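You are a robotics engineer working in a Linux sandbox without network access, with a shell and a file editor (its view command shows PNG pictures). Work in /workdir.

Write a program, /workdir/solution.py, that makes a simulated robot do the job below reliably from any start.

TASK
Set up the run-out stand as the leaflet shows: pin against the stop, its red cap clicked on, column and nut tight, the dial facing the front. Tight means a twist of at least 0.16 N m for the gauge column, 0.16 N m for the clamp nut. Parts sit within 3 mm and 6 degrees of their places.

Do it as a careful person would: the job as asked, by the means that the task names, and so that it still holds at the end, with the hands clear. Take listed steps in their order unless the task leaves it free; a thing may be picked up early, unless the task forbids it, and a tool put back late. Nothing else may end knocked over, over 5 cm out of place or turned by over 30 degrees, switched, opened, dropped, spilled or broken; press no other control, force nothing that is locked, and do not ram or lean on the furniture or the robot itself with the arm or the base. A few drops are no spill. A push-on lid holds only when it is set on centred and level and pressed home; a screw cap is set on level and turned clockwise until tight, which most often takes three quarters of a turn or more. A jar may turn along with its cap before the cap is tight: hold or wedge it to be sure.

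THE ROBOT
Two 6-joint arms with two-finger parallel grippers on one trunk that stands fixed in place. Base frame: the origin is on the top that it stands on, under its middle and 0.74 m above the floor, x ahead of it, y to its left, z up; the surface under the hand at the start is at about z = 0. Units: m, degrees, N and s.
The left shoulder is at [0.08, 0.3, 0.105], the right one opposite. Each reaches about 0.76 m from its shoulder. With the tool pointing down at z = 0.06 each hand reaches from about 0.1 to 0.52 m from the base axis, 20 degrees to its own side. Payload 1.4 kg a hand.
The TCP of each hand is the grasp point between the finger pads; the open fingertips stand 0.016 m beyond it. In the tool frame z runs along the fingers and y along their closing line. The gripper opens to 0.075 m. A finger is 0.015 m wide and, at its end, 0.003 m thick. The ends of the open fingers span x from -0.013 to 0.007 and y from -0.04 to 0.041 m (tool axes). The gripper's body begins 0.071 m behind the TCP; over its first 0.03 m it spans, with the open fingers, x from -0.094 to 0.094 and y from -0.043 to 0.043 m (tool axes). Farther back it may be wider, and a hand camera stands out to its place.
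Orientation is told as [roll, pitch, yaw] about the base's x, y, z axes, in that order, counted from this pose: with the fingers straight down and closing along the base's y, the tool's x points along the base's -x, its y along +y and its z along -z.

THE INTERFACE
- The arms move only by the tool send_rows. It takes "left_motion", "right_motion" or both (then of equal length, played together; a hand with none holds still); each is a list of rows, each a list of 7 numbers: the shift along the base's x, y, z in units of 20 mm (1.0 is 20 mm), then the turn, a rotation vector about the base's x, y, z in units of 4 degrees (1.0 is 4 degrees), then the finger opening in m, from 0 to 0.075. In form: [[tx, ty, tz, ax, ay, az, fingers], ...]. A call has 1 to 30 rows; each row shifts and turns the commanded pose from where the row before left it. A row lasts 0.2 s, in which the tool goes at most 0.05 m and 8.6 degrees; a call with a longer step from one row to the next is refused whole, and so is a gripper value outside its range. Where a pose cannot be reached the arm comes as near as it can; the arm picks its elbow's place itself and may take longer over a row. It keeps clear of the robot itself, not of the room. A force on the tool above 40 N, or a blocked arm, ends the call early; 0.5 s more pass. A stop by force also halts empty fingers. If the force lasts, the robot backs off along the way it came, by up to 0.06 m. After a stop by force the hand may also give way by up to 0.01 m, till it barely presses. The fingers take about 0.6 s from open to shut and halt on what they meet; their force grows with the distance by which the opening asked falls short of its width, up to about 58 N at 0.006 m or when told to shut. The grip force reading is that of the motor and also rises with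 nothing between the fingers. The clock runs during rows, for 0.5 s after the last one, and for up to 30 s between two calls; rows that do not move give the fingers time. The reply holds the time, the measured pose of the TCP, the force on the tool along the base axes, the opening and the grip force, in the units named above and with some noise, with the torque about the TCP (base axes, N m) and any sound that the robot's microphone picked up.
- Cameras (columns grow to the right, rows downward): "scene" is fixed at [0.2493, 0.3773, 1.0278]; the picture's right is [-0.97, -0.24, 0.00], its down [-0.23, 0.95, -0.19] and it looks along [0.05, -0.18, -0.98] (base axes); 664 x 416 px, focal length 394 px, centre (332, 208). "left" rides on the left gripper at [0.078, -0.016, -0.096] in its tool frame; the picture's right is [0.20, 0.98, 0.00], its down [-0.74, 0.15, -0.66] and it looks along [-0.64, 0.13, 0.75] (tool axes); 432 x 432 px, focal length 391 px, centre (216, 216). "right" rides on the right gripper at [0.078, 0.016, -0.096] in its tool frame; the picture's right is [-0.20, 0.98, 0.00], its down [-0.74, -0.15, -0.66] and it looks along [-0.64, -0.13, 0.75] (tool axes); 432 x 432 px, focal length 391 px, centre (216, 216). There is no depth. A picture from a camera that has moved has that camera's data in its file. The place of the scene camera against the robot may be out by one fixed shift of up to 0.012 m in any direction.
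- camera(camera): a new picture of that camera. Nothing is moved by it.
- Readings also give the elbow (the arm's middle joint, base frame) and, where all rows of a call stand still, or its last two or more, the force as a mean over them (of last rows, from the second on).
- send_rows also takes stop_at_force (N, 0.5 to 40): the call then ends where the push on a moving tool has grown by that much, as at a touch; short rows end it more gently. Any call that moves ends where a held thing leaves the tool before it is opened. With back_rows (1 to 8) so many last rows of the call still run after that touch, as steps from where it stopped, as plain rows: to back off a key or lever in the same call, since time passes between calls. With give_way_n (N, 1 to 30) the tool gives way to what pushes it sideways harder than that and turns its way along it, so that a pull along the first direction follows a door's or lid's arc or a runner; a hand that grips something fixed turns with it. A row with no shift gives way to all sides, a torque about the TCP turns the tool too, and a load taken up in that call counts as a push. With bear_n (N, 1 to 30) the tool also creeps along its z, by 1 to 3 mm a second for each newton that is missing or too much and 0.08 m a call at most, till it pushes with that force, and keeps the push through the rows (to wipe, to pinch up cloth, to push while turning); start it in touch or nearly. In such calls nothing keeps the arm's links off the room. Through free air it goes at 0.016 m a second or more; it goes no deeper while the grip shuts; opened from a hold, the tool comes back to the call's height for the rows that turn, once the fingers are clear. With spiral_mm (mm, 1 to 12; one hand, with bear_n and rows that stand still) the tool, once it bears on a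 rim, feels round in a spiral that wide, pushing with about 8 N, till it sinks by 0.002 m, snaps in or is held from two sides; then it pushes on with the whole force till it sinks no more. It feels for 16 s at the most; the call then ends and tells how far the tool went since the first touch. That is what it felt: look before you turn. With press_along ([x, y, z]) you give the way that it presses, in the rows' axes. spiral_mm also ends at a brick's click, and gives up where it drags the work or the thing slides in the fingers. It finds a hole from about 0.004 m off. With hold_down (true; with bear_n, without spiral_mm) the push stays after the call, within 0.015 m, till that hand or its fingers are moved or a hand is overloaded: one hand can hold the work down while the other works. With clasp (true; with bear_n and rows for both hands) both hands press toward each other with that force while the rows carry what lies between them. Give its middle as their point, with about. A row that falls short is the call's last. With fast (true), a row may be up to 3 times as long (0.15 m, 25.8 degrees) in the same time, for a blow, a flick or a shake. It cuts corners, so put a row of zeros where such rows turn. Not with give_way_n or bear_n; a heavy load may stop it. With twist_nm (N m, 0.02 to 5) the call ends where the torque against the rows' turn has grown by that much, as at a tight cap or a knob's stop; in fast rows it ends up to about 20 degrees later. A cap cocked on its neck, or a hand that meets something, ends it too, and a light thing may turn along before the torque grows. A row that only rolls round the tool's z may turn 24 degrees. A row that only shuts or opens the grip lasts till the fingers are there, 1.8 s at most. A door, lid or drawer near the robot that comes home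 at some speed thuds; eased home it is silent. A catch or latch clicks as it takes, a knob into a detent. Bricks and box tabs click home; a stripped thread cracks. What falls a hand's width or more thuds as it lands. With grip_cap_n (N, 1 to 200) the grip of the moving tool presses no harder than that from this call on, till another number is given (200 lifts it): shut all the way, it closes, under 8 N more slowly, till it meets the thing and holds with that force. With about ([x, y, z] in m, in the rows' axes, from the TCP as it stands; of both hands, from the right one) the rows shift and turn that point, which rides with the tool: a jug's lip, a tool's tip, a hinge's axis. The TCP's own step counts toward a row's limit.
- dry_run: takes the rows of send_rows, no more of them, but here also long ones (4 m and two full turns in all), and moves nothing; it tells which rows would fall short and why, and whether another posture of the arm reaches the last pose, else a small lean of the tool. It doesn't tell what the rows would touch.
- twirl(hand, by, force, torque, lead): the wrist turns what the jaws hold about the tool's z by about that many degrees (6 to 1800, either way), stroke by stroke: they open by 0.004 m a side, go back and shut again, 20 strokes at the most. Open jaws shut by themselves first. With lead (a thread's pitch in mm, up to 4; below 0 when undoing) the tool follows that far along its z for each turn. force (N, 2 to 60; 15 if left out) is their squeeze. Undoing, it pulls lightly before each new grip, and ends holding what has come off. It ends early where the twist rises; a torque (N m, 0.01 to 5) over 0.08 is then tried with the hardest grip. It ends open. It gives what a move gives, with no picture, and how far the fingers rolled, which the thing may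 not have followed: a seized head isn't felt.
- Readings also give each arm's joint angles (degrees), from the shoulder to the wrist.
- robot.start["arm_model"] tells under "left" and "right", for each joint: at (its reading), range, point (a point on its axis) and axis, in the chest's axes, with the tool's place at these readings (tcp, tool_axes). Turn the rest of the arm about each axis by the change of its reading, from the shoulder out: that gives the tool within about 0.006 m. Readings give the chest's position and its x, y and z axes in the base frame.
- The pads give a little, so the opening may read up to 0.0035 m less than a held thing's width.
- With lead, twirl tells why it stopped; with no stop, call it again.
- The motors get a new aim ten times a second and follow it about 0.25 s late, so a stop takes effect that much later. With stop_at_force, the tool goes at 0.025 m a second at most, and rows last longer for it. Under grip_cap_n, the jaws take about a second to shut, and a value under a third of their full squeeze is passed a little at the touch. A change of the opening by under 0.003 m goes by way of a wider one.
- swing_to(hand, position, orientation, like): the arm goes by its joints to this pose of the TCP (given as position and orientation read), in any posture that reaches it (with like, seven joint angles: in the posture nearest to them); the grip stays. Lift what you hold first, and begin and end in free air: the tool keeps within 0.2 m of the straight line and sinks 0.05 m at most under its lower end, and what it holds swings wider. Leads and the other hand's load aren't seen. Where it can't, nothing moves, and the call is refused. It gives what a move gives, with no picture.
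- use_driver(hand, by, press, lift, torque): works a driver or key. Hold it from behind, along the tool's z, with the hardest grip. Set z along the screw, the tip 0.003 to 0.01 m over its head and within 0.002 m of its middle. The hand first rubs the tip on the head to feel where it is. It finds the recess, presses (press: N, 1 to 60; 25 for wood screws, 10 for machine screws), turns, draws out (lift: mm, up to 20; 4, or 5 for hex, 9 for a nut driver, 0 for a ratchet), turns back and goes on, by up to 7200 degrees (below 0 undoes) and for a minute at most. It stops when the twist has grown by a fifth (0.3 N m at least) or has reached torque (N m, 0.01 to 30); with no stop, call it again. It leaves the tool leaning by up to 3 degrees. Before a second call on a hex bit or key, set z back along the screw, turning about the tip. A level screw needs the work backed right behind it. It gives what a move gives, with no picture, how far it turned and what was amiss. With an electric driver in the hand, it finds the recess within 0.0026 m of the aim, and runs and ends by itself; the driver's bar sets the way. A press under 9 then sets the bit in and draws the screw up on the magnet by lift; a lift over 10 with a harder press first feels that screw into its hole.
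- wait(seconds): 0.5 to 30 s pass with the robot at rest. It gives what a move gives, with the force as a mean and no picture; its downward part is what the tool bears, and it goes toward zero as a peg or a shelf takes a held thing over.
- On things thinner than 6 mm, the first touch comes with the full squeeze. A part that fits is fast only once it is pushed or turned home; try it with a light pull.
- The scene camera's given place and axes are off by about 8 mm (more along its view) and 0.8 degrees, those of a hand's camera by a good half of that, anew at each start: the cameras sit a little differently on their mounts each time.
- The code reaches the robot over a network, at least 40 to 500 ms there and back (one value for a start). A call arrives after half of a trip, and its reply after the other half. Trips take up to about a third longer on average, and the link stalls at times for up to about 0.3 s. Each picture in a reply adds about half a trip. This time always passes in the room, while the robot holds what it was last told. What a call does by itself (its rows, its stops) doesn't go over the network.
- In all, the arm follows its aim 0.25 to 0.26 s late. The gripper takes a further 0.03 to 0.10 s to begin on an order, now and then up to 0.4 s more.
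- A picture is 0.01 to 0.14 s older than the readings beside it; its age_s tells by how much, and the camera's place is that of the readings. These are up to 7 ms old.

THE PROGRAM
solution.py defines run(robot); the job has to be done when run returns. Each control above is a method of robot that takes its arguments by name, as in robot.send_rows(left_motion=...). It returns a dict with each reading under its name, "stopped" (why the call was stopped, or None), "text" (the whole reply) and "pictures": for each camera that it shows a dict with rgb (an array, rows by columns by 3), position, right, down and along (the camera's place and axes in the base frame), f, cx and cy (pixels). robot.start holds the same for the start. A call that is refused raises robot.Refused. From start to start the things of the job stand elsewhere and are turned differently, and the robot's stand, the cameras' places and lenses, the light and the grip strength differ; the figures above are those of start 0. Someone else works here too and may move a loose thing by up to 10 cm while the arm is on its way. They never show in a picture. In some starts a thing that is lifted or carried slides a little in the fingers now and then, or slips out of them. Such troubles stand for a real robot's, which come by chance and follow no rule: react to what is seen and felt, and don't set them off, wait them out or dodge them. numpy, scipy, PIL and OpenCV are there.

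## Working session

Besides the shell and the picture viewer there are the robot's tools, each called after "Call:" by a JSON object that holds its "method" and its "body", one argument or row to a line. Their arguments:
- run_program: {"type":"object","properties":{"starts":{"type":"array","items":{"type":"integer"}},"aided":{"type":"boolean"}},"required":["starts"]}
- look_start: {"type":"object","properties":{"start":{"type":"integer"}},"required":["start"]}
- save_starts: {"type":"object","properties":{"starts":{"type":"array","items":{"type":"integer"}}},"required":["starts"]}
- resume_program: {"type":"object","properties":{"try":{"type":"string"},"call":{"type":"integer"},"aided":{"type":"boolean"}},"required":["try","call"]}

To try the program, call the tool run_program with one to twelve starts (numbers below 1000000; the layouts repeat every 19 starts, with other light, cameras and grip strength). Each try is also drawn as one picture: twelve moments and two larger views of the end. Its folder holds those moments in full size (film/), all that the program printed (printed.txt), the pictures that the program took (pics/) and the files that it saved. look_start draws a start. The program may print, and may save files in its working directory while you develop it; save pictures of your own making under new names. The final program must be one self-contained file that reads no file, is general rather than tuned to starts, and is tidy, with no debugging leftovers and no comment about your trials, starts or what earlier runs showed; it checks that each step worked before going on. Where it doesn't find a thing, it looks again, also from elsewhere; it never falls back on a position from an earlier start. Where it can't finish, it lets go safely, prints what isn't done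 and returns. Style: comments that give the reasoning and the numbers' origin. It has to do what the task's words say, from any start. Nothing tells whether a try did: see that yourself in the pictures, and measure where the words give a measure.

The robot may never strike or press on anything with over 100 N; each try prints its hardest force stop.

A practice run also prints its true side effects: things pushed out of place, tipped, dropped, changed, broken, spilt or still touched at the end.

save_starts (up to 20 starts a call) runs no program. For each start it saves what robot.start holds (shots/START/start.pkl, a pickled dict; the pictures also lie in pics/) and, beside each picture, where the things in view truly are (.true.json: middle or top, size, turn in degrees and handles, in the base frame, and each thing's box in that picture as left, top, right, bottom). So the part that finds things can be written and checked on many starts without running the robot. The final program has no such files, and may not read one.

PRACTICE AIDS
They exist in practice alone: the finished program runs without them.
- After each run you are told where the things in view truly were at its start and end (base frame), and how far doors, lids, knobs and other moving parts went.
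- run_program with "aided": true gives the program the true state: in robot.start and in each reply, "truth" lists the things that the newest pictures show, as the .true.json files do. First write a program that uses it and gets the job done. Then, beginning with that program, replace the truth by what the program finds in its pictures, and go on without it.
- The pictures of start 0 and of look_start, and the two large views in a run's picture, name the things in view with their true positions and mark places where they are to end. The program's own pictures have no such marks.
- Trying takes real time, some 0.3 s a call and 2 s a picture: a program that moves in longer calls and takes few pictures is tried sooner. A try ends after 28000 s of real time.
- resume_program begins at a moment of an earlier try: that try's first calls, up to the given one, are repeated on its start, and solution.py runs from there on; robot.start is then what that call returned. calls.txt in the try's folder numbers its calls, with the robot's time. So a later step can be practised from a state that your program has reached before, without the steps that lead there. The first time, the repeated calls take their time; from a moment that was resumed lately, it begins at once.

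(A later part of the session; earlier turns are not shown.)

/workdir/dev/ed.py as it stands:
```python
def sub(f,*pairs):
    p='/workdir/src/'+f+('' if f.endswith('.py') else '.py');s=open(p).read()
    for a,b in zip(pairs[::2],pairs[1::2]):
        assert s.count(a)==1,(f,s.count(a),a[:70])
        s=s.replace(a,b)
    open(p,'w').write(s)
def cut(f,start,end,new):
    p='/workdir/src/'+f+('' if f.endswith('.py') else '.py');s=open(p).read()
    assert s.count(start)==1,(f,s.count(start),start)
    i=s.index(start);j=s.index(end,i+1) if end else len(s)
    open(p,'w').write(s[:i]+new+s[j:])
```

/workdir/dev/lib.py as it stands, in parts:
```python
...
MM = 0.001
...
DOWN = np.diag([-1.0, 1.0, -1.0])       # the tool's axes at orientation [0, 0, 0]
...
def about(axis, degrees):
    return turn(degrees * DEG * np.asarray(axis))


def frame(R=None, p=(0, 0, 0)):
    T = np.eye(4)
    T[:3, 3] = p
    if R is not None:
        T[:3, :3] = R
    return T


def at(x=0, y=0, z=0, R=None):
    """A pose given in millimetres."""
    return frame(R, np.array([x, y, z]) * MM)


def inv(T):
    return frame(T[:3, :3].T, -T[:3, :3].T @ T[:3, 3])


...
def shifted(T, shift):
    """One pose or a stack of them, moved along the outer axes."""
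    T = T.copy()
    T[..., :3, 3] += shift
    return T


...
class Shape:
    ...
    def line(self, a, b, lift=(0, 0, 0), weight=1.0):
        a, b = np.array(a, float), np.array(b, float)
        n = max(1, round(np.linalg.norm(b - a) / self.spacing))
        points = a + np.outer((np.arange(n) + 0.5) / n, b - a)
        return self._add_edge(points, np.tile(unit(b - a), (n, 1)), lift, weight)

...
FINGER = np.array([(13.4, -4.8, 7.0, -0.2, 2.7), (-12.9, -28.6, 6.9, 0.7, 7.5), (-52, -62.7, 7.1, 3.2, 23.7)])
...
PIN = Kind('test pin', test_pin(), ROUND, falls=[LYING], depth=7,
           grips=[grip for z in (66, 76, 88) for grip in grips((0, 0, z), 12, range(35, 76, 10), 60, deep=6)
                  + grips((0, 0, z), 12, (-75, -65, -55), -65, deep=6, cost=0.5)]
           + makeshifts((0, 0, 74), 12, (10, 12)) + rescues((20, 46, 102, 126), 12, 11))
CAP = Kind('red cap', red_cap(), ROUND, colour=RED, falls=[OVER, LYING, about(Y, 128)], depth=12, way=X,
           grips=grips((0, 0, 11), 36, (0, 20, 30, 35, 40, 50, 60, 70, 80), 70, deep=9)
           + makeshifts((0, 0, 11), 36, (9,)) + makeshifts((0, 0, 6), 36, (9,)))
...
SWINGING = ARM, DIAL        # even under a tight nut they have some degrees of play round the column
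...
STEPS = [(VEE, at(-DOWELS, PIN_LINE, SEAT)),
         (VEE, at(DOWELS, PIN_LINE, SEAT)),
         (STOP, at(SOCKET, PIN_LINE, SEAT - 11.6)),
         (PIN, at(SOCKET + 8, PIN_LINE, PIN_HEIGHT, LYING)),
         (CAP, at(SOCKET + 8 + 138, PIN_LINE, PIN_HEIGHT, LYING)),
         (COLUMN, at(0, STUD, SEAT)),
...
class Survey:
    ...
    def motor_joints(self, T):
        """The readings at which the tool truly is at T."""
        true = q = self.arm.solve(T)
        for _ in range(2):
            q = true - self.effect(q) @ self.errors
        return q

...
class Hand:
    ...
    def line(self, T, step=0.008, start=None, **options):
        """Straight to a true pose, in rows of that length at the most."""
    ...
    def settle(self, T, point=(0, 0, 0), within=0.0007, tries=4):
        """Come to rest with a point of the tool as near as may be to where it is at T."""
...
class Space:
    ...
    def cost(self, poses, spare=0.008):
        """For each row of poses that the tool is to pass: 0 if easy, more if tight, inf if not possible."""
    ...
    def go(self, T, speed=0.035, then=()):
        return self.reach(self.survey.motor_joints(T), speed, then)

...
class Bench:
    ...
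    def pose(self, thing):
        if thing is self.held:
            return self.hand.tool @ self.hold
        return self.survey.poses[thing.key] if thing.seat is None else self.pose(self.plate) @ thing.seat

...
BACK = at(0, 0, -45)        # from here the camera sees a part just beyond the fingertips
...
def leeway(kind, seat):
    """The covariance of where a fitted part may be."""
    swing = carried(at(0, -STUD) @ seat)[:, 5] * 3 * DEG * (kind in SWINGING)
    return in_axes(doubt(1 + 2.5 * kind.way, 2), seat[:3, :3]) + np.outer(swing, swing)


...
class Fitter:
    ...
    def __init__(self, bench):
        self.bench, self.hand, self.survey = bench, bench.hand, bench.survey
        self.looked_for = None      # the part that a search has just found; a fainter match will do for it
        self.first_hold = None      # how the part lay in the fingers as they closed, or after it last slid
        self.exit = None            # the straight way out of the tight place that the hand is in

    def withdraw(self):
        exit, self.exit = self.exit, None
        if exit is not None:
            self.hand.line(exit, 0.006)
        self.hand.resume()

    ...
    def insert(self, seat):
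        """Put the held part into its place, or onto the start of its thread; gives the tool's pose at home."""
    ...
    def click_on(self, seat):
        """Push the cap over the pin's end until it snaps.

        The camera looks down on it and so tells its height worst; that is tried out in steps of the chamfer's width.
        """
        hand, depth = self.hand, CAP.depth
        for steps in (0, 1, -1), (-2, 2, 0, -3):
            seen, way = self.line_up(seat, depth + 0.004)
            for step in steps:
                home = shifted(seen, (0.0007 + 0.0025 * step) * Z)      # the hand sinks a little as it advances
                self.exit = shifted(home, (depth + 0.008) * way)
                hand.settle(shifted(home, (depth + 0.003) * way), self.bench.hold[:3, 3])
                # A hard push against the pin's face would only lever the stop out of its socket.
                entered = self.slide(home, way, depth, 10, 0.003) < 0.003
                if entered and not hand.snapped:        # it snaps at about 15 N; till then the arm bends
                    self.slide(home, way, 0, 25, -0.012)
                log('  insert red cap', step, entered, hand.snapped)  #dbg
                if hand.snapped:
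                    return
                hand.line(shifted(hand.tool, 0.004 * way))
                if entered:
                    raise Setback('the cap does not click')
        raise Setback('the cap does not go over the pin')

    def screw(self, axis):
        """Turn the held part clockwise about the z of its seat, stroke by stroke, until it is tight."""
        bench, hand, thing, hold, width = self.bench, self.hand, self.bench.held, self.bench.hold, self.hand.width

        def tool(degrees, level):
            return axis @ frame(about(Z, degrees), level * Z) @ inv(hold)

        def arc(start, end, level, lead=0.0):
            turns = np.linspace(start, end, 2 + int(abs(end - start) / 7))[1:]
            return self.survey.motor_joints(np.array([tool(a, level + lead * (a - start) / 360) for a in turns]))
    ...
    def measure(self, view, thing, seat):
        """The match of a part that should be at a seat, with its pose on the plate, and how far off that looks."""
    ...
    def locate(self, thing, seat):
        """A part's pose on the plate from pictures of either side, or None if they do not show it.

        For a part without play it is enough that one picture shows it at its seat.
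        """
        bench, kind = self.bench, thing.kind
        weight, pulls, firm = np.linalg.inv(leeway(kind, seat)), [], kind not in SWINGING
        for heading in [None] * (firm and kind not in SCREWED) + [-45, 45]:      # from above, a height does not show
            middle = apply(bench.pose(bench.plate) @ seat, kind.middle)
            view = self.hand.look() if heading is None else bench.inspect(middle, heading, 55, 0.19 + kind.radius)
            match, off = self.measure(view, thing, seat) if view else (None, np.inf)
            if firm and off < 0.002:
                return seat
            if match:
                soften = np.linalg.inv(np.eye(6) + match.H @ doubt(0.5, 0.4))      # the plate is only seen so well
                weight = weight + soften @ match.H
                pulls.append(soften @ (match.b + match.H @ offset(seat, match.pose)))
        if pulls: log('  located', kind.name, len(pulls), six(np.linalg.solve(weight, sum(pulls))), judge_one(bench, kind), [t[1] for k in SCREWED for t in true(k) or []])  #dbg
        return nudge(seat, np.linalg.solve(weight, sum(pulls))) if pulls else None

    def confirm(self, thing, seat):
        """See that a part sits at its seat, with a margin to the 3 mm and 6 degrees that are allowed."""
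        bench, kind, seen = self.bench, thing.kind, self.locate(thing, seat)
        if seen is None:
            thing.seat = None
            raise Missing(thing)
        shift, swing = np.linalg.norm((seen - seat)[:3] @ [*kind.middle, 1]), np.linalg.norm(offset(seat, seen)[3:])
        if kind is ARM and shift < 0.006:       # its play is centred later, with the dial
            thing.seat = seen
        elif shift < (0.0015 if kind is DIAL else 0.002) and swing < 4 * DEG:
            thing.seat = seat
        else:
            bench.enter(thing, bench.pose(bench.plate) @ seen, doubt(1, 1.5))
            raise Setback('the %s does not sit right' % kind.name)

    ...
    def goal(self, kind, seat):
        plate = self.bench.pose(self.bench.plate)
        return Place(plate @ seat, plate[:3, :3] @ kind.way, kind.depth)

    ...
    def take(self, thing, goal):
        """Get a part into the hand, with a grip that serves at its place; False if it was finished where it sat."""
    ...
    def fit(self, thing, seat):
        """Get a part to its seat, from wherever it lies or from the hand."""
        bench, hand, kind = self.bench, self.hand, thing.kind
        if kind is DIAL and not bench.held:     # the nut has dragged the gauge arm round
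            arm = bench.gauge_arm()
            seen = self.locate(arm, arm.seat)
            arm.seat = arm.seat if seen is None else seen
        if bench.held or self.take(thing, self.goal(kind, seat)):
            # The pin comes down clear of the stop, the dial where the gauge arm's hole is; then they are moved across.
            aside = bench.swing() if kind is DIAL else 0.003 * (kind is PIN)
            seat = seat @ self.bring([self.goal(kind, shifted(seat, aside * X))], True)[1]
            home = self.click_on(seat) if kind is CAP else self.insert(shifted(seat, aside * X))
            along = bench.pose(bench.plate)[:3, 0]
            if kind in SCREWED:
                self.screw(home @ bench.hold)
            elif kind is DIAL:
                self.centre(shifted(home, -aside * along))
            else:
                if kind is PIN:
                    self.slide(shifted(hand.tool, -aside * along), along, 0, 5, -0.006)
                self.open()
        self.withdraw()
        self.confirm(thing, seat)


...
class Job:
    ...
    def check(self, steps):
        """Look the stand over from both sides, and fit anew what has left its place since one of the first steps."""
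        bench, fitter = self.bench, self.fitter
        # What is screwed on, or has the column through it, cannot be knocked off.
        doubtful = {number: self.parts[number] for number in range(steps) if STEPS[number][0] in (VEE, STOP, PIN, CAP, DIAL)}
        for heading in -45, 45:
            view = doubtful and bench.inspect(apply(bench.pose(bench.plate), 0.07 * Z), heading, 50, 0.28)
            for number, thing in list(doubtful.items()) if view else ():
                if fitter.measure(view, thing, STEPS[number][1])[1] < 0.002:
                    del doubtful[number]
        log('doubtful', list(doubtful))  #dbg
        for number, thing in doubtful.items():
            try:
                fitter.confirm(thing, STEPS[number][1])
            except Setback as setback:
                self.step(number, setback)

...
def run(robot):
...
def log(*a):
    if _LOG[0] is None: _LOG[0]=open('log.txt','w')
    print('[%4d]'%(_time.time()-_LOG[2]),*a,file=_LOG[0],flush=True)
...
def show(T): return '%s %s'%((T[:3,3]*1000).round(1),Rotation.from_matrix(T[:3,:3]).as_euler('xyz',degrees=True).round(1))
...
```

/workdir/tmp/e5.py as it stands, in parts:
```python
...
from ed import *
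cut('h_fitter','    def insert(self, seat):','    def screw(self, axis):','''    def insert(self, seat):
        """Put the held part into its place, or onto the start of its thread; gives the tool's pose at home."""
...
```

```bash
cd /workdir; python - <<'E'
import sys; sys.path.insert(0,'dev')
from ed import *
sub('h_fitter','''        self.exit = None            # the straight way out of the tight place that the hand is in
''','''        self.exit = None            # the straight way out of the tight place that the hand is in
        self.capped = False         # once the cap has clicked on, a pull at it would take the pin along
''',
'''                if hand.snapped:
                    return
''','''                if hand.snapped:
                    self.capped = True
                    return
''',
'''    def screw(self, axis):
''','''    def push_home(self, out):
        """Push the capped pin, which has slid that far out, back against the stop with the shut fingertips."""
        bench, hand = self.bench, self.hand
        face = bench.pose(bench.plate) @ dict(STEPS)[CAP] @ frame(p=2 * CAP.middle)
        tips = np.array([face @ turn @ frame(about(Y, tilt) @ DOWN) @ at(0, 0, -FINGER[0, 0])
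                         for turn in CAP.turns for tilt in (-60, -45, -30, 30, 45, 60)])
        first, last = shifted(tips, (out + 0.008) * face[:3, 2]), shifted(tips, -0.004 * face[:3, 2])     # some 5 N
        space = bench.space(0, but=[thing for thing in bench.things if thing.kind in (PIN, CAP)])
        costs = space.cost(np.stack([first @ BACK, first, last], 1)) + abs(self.survey.motor_joints(last)[:, 4:]).sum(1)
        for i in [i for i in np.argsort(costs)[:8] if costs[i] < np.inf]:
            space, hand.opening = bench.space(), 0
            if space.go(first[i] @ BACK, then=[last[i]]):
                log('  push home %.1f' % (out / MM), show(inv(face) @ last[i]))  #dbg
                self.exit = first[i] @ BACK
                hand.settle(first[i], within=0.001)
                hand.line(last[i], 0.002)
                log('   pushed', hand.force)  #dbg
                hand.line(first[i], 0.003)
                return self.withdraw()

    def screw(self, axis):
''',
'''        weight, pulls, firm = np.linalg.inv(leeway(kind, seat)), [], kind not in SWINGING
''','''        weight, pulls, firm = np.linalg.inv(leeway(kind, seat)), [], kind not in (*SWINGING, CAP)
''',
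'''        bench, kind, seen = self.bench, thing.kind, self.locate(thing, seat)
        if seen is None:
''','''        bench, kind, seen = self.bench, thing.kind, self.locate(thing, seat)
        if kind is CAP and seen is not None and seen[0, 3] - seat[0, 3] > 0.0011:
            self.push_home(seen[0, 3] - seat[0, 3])
            seen = self.locate(thing, seat)
        if seen is None:
''',
'''        if bench.held or self.take(thing, self.goal(kind, seat)):
''','''        out, *across = (inv(bench.pose(bench.plate)) @ bench.pose(thing) - seat)[:3, 3]
        if self.capped and kind in (PIN, CAP) and not bench.held and -0.004 < out < 0.04 and np.hypot(*across) < 0.005:
            self.push_home(out)
        elif bench.held or self.take(thing, self.goal(kind, seat)):
''')
sub('i_job','''                if fitter.measure(view, thing, STEPS[number][1])[1] < 0.002:
''','''                # The cap gets a closer look, as it shows best whether the pin still lies against the stop.
                if thing.kind is not CAP and fitter.measure(view, thing, STEPS[number][1])[1] < 0.002:
''')
E
grep -n "def shifted" -A6 src/a_geometry.py; python - <<'E'
import sys; sys.path.insert(0,'/workdir/dev')
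import subprocess; subprocess.run('python dev/build.py',shell=True)
from lib import *
print(CAP.middle)
E
cat src/g_finder.py
```

```text
88:def shifted(T, shift):
89-    """One pose or a stack of them, moved along the outer axes."""
90-    T = T.copy()
91-    T[..., :3, 3] += shift
92-    return T
93-
94-
[0.   0.   0.01]


# ---------------------------------------------------------------- finding things

def guesses(view, eye, kind, stances, floor, known, wanted, count=5):
    """Rough poses of a thing that lies on a level floor, where a picture shows something not yet known.

    wanted tells for points whether the thing's middle may be there. Gives (score, pose, how rough in metres).
    """
    free = cv2.dilate(view.cover(known, inv(eye)) | view.blind, np.ones((7, 7))) == 0
    paint = (free & (view.colours == kind.colour)).astype(np.float32)
    seeds = cv2.blur(paint, (9, 9)) > 0.3
    if not floor:       # the room beyond the mat is grey too
        seeds &= cv2.blur((view.colours == MAT).astype(np.float32), (31, 31)) > 0.2
    rows, columns = np.nonzero(seeds)
    height = floor + np.mean([apply(stance, kind.middle)[2] for stance, _ in stances])
    rays = view.rays(np.c_[columns, rows]) @ eye[:3, :3].T
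    spots = eye[:3, 3] + rays * ((eye[2, 3] - height) / np.maximum(-rays[:, 2:], 1e-3))
    spots = spots[wanted(spots)] if len(spots) else spots
    found = []
    while len(spots) > 8:       # patch by patch, as the outline changes with the side from which it is seen
        patch = np.linalg.norm(spots - spots[0], axis=1) < 2 * kind.radius + 0.03
        seeds, spots = spots[patch], spots[~patch]
        if len(seeds) > 8:
            found += _search_patch(view, eye, kind, stances, floor, seeds, view.field * free[..., None], paint)
    best = []
    for guess in sorted(found, key=lambda guess: -guess[0]):
        if len(best) < count and not any(alike(kind, guess[1], other[1], 3 * guess[2]) for other in best):
            best.append(guess)
    return best


def _search_patch(view, eye, kind, stances, floor, seeds, field, paint):
    """The best place near the seeds for each stance and heading, by the picture's edges and colour."""
    to_camera, centre = inv(eye), seeds.mean(0) * [1, 1, 0] + floor * Z
    pixel = apply(to_camera, centre)[2] / view.f
    step = max(1.8 * pixel, kind.radius / 16)
    field, paint = (cv2.GaussianBlur(image, (0, 0), 0.75 * step / pixel) for image in (field, paint))
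    # Steel shows its colour only in places, so the middle may lie some way from any seed.
    reach = round(0.6 * kind.radius / step)
    cells = ((seeds - centre)[:, :2] / step).round().astype(int)
    corner = cells.min(0) - reach
    grid = np.zeros(cells.max(0) - corner + reach + 1, np.uint8)
    grid[tuple((cells - corner).T)] = 1
    cells = np.argwhere(cv2.dilate(grid, cv2.getStructuringElement(cv2.MORPH_ELLIPSE, (2 * reach + 1,) * 2))) + corner
    shifts = np.c_[cells * step, np.zeros(len(cells))]
    seen_shifts = (shifts @ eye[:3, :3]).astype(np.float32)[:, None]
    found = []
    for stance, period in stances:
        across = np.linalg.norm(apply(stance, kind.shape.edges[:, :3])[:, :2], axis=1).max()
        for heading in np.arange(0, period, 1.5 * step / across / DEG) if period > 360 / ROUND else [0]:
            pose = frame(about(Z, heading), centre) @ stance
            points, normals, weights = (a[::1 + len(a) // 90] for a in view.silhouette(kind.shape, to_camera @ pose))
            edge = apply(to_camera @ pose, points).astype(np.float32)
            inside = (0.6 * edge[::6] + 0.4 * apply(to_camera @ pose, kind.middle)).astype(np.float32)
            scores = agreement(field, view.pixels(edge + seen_shifts), normals, weights)
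            scores += 0.1 * sample(paint, view.pixels(inside + seen_shifts)).mean(1)
            found.append((scores.max(), shifted(pose, shifts[scores.argmax()]), step))
    return found


def alike(kind, A, B, within):
    """Whether two poses of a thing put all its points in the same places, but for its symmetry."""
    D = inv(A) @ B @ kind.turns
    shift = np.linalg.norm(D[:, :3, :3] @ kind.middle + D[:, :3, 3] - kind.middle, axis=1)
    swing = np.sqrt(np.maximum(0, 3 - np.trace(D[:, :3, :3], axis1=1, axis2=2))) - 0.13 * (len(kind.turns) >= ROUND)
    return (shift + kind.radius * np.maximum(swing, 0)).min() < within


def right_colours(view, kind, seen):
    """Whether a thing at a pose in the camera's frame has its own colour.

    A dial shows its white face or its dark back, the cap its plain top or its dark hole.
    """
    if kind is DIAL:
        hub = apply(seen, MM * DIAL_HUB * Z)
        front = unit(hub) @ seen[:3, 1]
        disc = apply(seen, MM * np.array([(x, -9.6 * np.sign(front), DIAL_HUB + z) for x in (-12, 12) for z in (-12, 12)]))
        if abs(front) < 0.25 or not view.shows(hub, -0.02) or sample(view.blind, view.pixels(disc)[None]).any():
            return True
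        light = np.median(view.tone[(view.colours == MAT) | (view.blind == 0)])
        return (np.median(sample(view.tone, view.pixels(disc)[None])) > 0.9 * light) == (front > 0)
    if kind is CAP and abs(unit(seen[:3, 3]) @ seen[:3, 2]) > 0.5:
        open_end = seen[:3, 3] @ seen[:3, 2] > 0
        face = [(x, y, 0 if open_end else 16.6) for x, y in ((0, 0), (10, 0), (-10, 0), (0, 10), (0, -10))]
        middle, *round_it = sample(view.tone[..., 0].copy(), view.pixels(apply(seen, MM * np.array(face)))[None])[0]
        if (middle < 0.7 * np.median(round_it)) != open_end:
            return False
    colours = view.colours[view.cover(kind.shape, seen) > view.blind]
    return kind.colour == GREY or (colours == kind.colour).sum() > 0.35 * len(colours)


def in_scene(view, kind, known, feet):
    """The best fit of a large thing in the scene camera's picture, if it is a sure one."""
    eye, fits = camera_pose(view.picture), []

    def wanted(spots):
        return (spots[:, 0] > 0) & (np.linalg.norm(spots[:, None] - feet, axis=2).min(1) < 0.3 + 1.8 * kind.radius)

    for _, pose, rough in guesses(view, eye, kind, kind.stances, 0, known, wanted, 8):
        fits.append(view.match(kind.shape, inv(eye) @ pose, doubt([rough / MM, rough / MM, 8], [0.8, 0.8, 3]),
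                               Shape().fill(known, inv(eye)), 2))
    fits = [(fit.score * fit.length / (fit.length + 60), fit.pose) for fit in fits if fit]
    belief, seen = max(fits, key=lambda fit: fit[0], default=(0, None))
    log('scene', kind.name, '%.2f' % belief)  #dbg
    if belief > Bench.GOOD:
        pose = eye @ seen
        return frame(about(Z, bearing(pose[:3, 0])), pose[:3, 3] * [1, 1, 0])


# belief: the share of its edge that was found, less for a part view; pairs: of views and matches, best first.
Fit = namedtuple('Fit', 'belief pose option pairs')


class Finder:
    """Puts things on the map, at first and again after they have moved."""
    REACH = 0.66        # farther from its foot the arm can take nothing up
    # Joints 2 to 6 for looking round with the hand well above the parts: by the foot, mid-table and far out.
    CLOSE, NEAR, FAR = DEG * np.array([-35, 100, 99, -10, 110]), Hand.DRAWN_IN, DEG * np.array([-5, 74, 99, 0, 0])

    def __init__(self, bench, middle):
        self.bench, self.hand, self.survey = bench, bench.hand, bench.survey
        self.heading = bearing(middle - self.hand.arm.foot)

    def _fit(self, view, thing, pose, covariance):
        return view.match(thing.kind.shape, inv(self.survey.camera(view.q)) @ pose,
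                          covariance + self.survey.view_doubt(view.q, pose), self.bench.screens(view, [thing]), 2)

    def _best_views(self, views, thing, pose):
        """Up to three pictures that show most of a thing at a pose, and largest."""
        def worth(view):
            seen = inv(self.survey.camera(view.q)) @ pose
            if not view.shows(apply(seen, thing.kind.middle), thing.kind.radius):
                return 0
            return view.trace(thing.kind.shape, seen, self.bench.screens(view, [thing]))[2].sum() / np.linalg.norm(seen[:3, 3])

        worths = [worth(view) for view in views]
        return [views[i] for i in np.argsort(worths)[::-1][:3] if worths[i] > 0.3 * max(worths)]

    def rank(self, thing, options, views):
        """The fits that the pictures bear out near some rough poses, best first."""
        kind, fits = thing.kind, []
        for pose, covariance in options:
            showing = self._best_views(views, thing, pose)
            first = showing and self._fit(showing[0], thing, pose, covariance)
            if not first or first.score < Bench.GOOD - 0.05:
                continue
            fitted = self.survey.camera(showing[0].q) @ first.pose
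            if any(alike(kind, fitted, fit.pose, 0.002) for fit in fits):
                continue
            # The other pictures have to show it at a pose that agrees with the first.
            left = np.linalg.inv(np.linalg.inv(covariance) + 0.05 * first.H) + self.survey.view_doubt(showing[0].q, fitted)
            matches = [first] + [self._fit(view, thing, fitted, left) for view in showing[1:]]
            pairs = sorted([pair for pair in zip(showing, matches) if pair[1]], key=lambda pair: -pair[1].score)
            # A short piece of edge fits nearly anywhere, so it takes a good part of the whole to convince.
            found = sum(m.score * m.length * (1 if right_colours(view, kind, m.pose) else 0.6) for view, m in pairs)
            belief = found / (sum(m.length for _, m in pairs) + 0.2 * View.silhouette(kind.shape, first.pose)[2].sum())
            belief -= 0.06 * sum(other is thing and alike(kind, fitted, phantom, 0.008) for other, phantom in self.bench.phantoms)
            fits.append(Fit(belief - 0.03 * (fitted[2, 2] < 0.9), fitted, (pose, covariance), pairs))
        fits.sort(key=lambda fit: -fit.belief)
        log(' rank', kind.name, len(views), len(options), [round(float(fit.belief), 2) for fit in fits[:4]], fits and show(fits[0].pose))  #dbg
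        return [fit for fit in fits if fit.belief > Bench.GOOD - 0.05]

    def choose(self, thing, options_in, views, least):
        """Put a thing on the map where the pictures show it; options_in gives rough poses for some pictures.

        What is faint, cut off or far away may be something else, so the hand goes and takes a closer look.
        """
        def convinces(fit, least):
            return fit.belief > least and min(np.linalg.norm(match.pose[:3, 3]) for _, match in fit.pairs) < 0.47

        def ranked(views, *options):
            views = [self.bench.unexplained(view, thing) for view in views]
            return self.rank(thing, [*options, *options_in(views)], views)

        fits, seen = ranked(views), []
        best = fits[0] if fits and convinces(fits[0], 0.64) else None
        for fit in fits:
            middle = apply(fit.pose, thing.kind.middle)
            if not best and len(seen) < 2 and all(np.linalg.norm(middle - other) > 0.05 for other in seen):
                seen.append(middle)
                close = list(filter(None, [self.bench.inspect(middle, side, 40, 0.19 + thing.kind.radius) for side in (-40, 40)]))
                views += close
                closer = ranked(close, fit.option) if close else [fit]
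                best = closer[0] if closer and convinces(closer[0], least) else None
        if best:
            (view, match), *others = best.pairs
            self.bench.enter(thing, *best.option)
            self.survey.add(thing.key, view.q, match)
            log('  found', thing.kind.name, (1000 * apply(best.pose, thing.kind.middle)).round(), 'TRUE', true(thing.kind), snap(thing.kind.name, view, [(thing.kind.shape, match.pose)]))  #dbg
            for view, _ in others:
                self.bench.sight(view, thing)
            if thing.kind in TELLTALES and not self.bench.sunk(thing):
                self.orient(thing, best.pairs)
        return bool(best)

    def orient(self, thing, pairs):
        """Make sure which way round a part lies, if need be by a close look at each end."""
        bench, pose, reverse = self.bench, self.bench.pose(thing), TELLTALES[thing.kind][1]
        evidence, end = sum(bench.way_round(view, thing, match.pose) for view, match in pairs), TELLTALES[thing.kind][0].edges[-1, :3]
        for heading, turned in itertools.product((0, 60), (pose, pose @ reverse)):
            log('  way round', thing.kind.name, '%.1f' % evidence)  #dbg
            view = abs(evidence) < 15 and bench.inspect(apply(turned, end), heading, 25, 0.17)
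            match = view and bench.sight(view, thing, bench.FAINT)
            evidence += bench.way_round(view, thing, match.pose) if match else 0
        if evidence < 0:
            bench.enter(thing, bench.pose(thing) @ reverse, doubt(2, 1))

    def on_floors(self, thing, views, stances, near, within, floors=((0, None),), lean=0.3):
        """Rough poses of a thing that are worth a closer fit; a floor is a height and the thing that it is the top of."""
        found, options = [], []
        for floor, under in floors:
            def wanted(spots, floor=floor, under=under):
                ok = np.linalg.norm((spots - near)[:, :2], axis=1) < within
                if under:
                    ok &= under.kind.shape.distance(apply(inv(self.bench.pose(under)), spots * [1, 1, 0] + 0.8 * floor * Z)) < 0
                return ok

            known = self.bench.obstacles([thing, under])
            for view in views:
                found += guesses(view, self.survey.camera(view.q), thing.kind, stances, floor, known, wanted, 4 + len(stances))
        for _, pose, rough in sorted(found, key=lambda guess: -guess[0]):
            if len(options) < 8 + 3 * len(stances) and not any(alike(thing.kind, pose, other, 2 * rough) for other, _ in options):
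                spread = doubt([1.5 * rough / MM, 1.5 * rough / MM, 0.3 + 0.6 * lean], [lean, lean, 4])
                to_part = carried(frame(pose[:3, :3], -pose[:3, :3] @ thing.kind.middle))
                options.append((pose, to_part @ spread @ to_part.T))
        return options

    def in_holder(self, thing):
        """The poses that a part can have in its hole of the holder, whichever way round that stands."""
        if thing.kind not in HOLES:
            return []
        x, z = HOLES[thing.kind]
        return [(holder @ turn @ at(x, 0, z, about(Z, heading)), doubt([2, 2, 0.5], [1, 1, 8]))
                for holder in self.bench.poses(HOLDER) for turn in HOLDER.turns
                for heading in (range(0, 360, 30) if thing.kind is DIAL else [0])]

    def upright(self, thing, views, least):
        """Search for a thing that stands as it was laid out."""
        def options_in(views):
            return self.in_holder(thing) or self.on_floors(thing, views, thing.kind.stances[:1], self.hand.arm.foot, self.REACH)

        return self.choose(thing, options_in, views, least)

    def anyhow(self, thing, views, near, within, least, hints=(), lean=0.3):
        """Search for a thing that may lie on any side, on the table, the plate or the holder."""
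        stances, floors = thing.kind.stances[thing.kind in HOLES:], [(0, None)]
        for kind, top in ((PLATE, SEAT), (HOLDER, HOLDER_TOP)) if thing.kind.grips else ():
            floors += [(MM * top, other) for other in self.bench.loose(kind)]

        def options_in(views):
            return [*hints, *self.in_holder(thing), *self.on_floors(thing, views, stances, near, within, floors, lean)]

        return self.choose(thing, options_in, views, least)

    def sweep(self, posture):
        """Pictures of all the table that the arm can work on; each overlaps two thirds of the last."""
        headings, views = self.heading + np.arange(-72, 73, 18), []
        for heading in headings[::1 if self.hand.q[0] < self.heading * DEG else -1]:
            if self.bench.space().reach(np.r_[heading * DEG, posture]):
                views.append(self.bench.wide_look())
        return views

    def note_spots(self, views):
        """Where a part may be put down: bare mat in some picture, or where a part stands now."""
        bench, disc = self.bench, np.array([0.012 * r * about(Z, a)[:, 0] for r in range(4) for a in range(0, 360, 30)])
        bench.spots = [bench.pose(thing)[:3, 3] * [1, 1, 0] for thing in bench.things if thing.kind.grips and not bench.sunk(thing)]
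        for r, heading in itertools.product((0.23, 0.28, 0.33), self.heading + np.arange(-90, 91, 6)):
            spot = self.hand.arm.foot + r * about(Z, heading)[:, 0]
            for view in views:
                seen = apply(inv(self.survey.camera(view.q)), spot + disc)
                if view.shows(seen[0], -0.045) and (view.colours[tuple(view.pixels(seen).astype(int).T[::-1])] == MAT).all():
                    bench.spots.append(spot)
                    break

    def first(self):
        """Find everything, and learn the arm's errors on the way; False if the work is not for this arm."""
        bench, hand = self.bench, self.hand
        for gap in 0.02, 0.045, OPEN:
            hand.grip(gap)
            hand.seat_camera(hand.look())
        bench.unsure = Shape().block((-900, -900, 0), (900, 900, 95))       # the column is the tallest on the table
        views, scene = self.sweep(self.NEAR), bench.scene()
        if not self.upright(bench.plate, views[len(views) // 2 - 1:][:3], bench.SURE):
            views += self.sweep(self.FAR)
            if not self.upright(bench.plate, views, bench.SURE):
                return False
        if np.linalg.norm(bench.pose(bench.plate)[:3, 3] - hand.arm.foot) > 0.44:
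            return False
        for view, thing in itertools.product(views, bench.loose(LEAFLET)):
            bench.sight(view, thing)
        # Large things go first, so that small ones are not taken for their corners.
        kinds = [HOLDER, STOP, SLEEVE, CAP, ARM, VEE, VEE, COLUMN, NUT, PIN, DIAL, ROD] + [LEAFLET] * (not bench.loose(LEAFLET))
        missing = [Thing(kind) for kind in kinds]
        missing = [thing for thing in missing if thing.kind in HOLES or not self.upright(thing, views, bench.SURE)]
        for holder in bench.poses(HOLDER):
            bench.unsure.fill(Shape().block((-88, -35, 0), (88, 35, 165)), holder)
            views += filter(None, [bench.inspect(holder[:3, 3] + 0.08 * Z, heading, 55, 0.27) for heading in (-35, 35)])
        missing = [thing for thing in missing if thing.kind not in HOLES or not self.upright(thing, views, bench.GOOD - 0.05)]
        for posture in self.CLOSE, self.FAR:
            if missing:
                more = self.sweep(posture)
                missing = [thing for thing in missing if not self.upright(thing, more, bench.SURE)]
                views += more
        missing = [thing for thing in missing if not self.upright(thing, views, bench.GOOD)]
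        for thing in missing:
            if thing.kind is not LEAFLET and not self.anyhow(thing, views, hand.arm.foot, self.REACH, bench.GOOD):
                self.again(thing, bench.pose(bench.plate))
        bench.unsure = Shape()
        self.calibrate(scene)
        self.note_spots(views)
        return True

    def calibrate(self, scene):
        """See the plate from seven sides, which tells the errors of all joints apart; then place the scene camera."""
        bench = self.bench
        for heading, slant, distance, y in ((0, 35, 0.26, 0), (70, 35, 0.22, 0), (60, 55, 0.16, 20), (0, 10, 0.2, 0),
                                            (0, 60, 0.18, -33), (-60, 55, 0.16, 20), (-90, 35, 0.2, 0)):
            view = bench.inspect(apply(bench.pose(bench.plate), MM * np.array([0, y, SEAT])), heading, slant, distance)
            if view and not bench.sight(view, bench.plate):
                self.again(bench.plate, bench.pose(bench.plate))
                scene = bench.scene()
        log('errors', self.survey.errors / DEG, six(offset(self.hand.nominal, self.survey.mount)))  #dbg
        eye, plate = camera_pose(scene.picture), bench.pose(bench.plate)
        match = scene.match(PLATE.shape, inv(eye) @ plate, doubt([20, 20, 10], [0.6, 0.6, 2]), bench.solids([bench.plate], eye))
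        if match and match.score > bench.SURE:
            bench.scene_eye = plate @ inv(match.pose)
        if match: log('scene eye', '%.2f' % match.score, six(offset(inv(eye) @ plate, match.pose)))  #dbg

    def again(self, thing, last, hints=()):
        """Find a thing that has been moved or has fallen: first round its last pose, then everywhere."""
        bench, near, views = self.bench, last[:3, 3] * [1, 1, 0], []
        riders = {other: inv(last) @ bench.pose(other) for other in bench.things if thing.kind is HOLDER and bench.sunk(other)}
        riders.update({other: other.seat for other in bench.fitted() if thing is bench.plate})
        tall = max(corners[:, 2].max() for corners in thing.kind.shape.corners) if thing.kind not in HOLES else 0.03
        bench.unsure = Shape().lathe([(130, 0, 0), (130, tall / MM, 0)], near / MM)
        bench.things = [other for other in bench.things if other is not thing and other not in riders]
        for other, pose in riders.items():
            bench.unsure.fill(other.kind.shape, last @ pose)
        hints = [(pose, doubt(2.5, 3)) for pose in hints]

        def found():
            for sides in (-30, 30), (-80, 80, 0):
                views.extend(filter(None, [bench.inspect(near + 0.02 * Z, side, 35 if side else 10, 0.28) for side in sides]))
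                if self.anyhow(thing, views, near, 0.17, bench.SURE, hints):
                    return True
            if self.anyhow(thing, views, near, 0.17, bench.SURE, lean=8):
                return True
            views.extend(self.sweep(self.CLOSE) + self.sweep(self.NEAR) + self.sweep(self.FAR))
            return self.anyhow(thing, views, self.hand.arm.foot, self.REACH, bench.GOOD, hints, 5)

        try:
            if not found():
                raise Setback('the %s is not to be found' % thing.kind.name)
        finally:
            log('  truly', true(thing.kind)); keep(bench, thing, views, last, hints)  #dbg
            bench.things += riders
            bench.unsure = Shape()
        for other, pose in riders.items():
            if other.seat is None:
                self.choose(other, lambda _, other=other: self.in_holder(other), views, bench.FAINT)
```

```bash
cd /workdir; ls; wc -l src/*.py solution.py; ls runs | tail -20
```

```text
dev
pics
runs
shots
solution.py
src
start0
tmp
   271 src/a_geometry.py
   214 src/b_parts.py
   172 src/c_arm.py
   208 src/d_view.py
   414 src/e_hand.py
   209 src/f_bench.py
   361 src/g_finder.py
   604 src/h_fitter.py
   130 src/i_job.py
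  2644 solution.py
  5227 total
024_start16
024_start4
024_start5
024_start9
025_start0
025_start10
025_start11
025_start12
025_start17
025_start18
025_start2
025_start3
025_start6
025_start7
025_start8
025_start9
026_start6
027_start6
028_start0
028_start1
```

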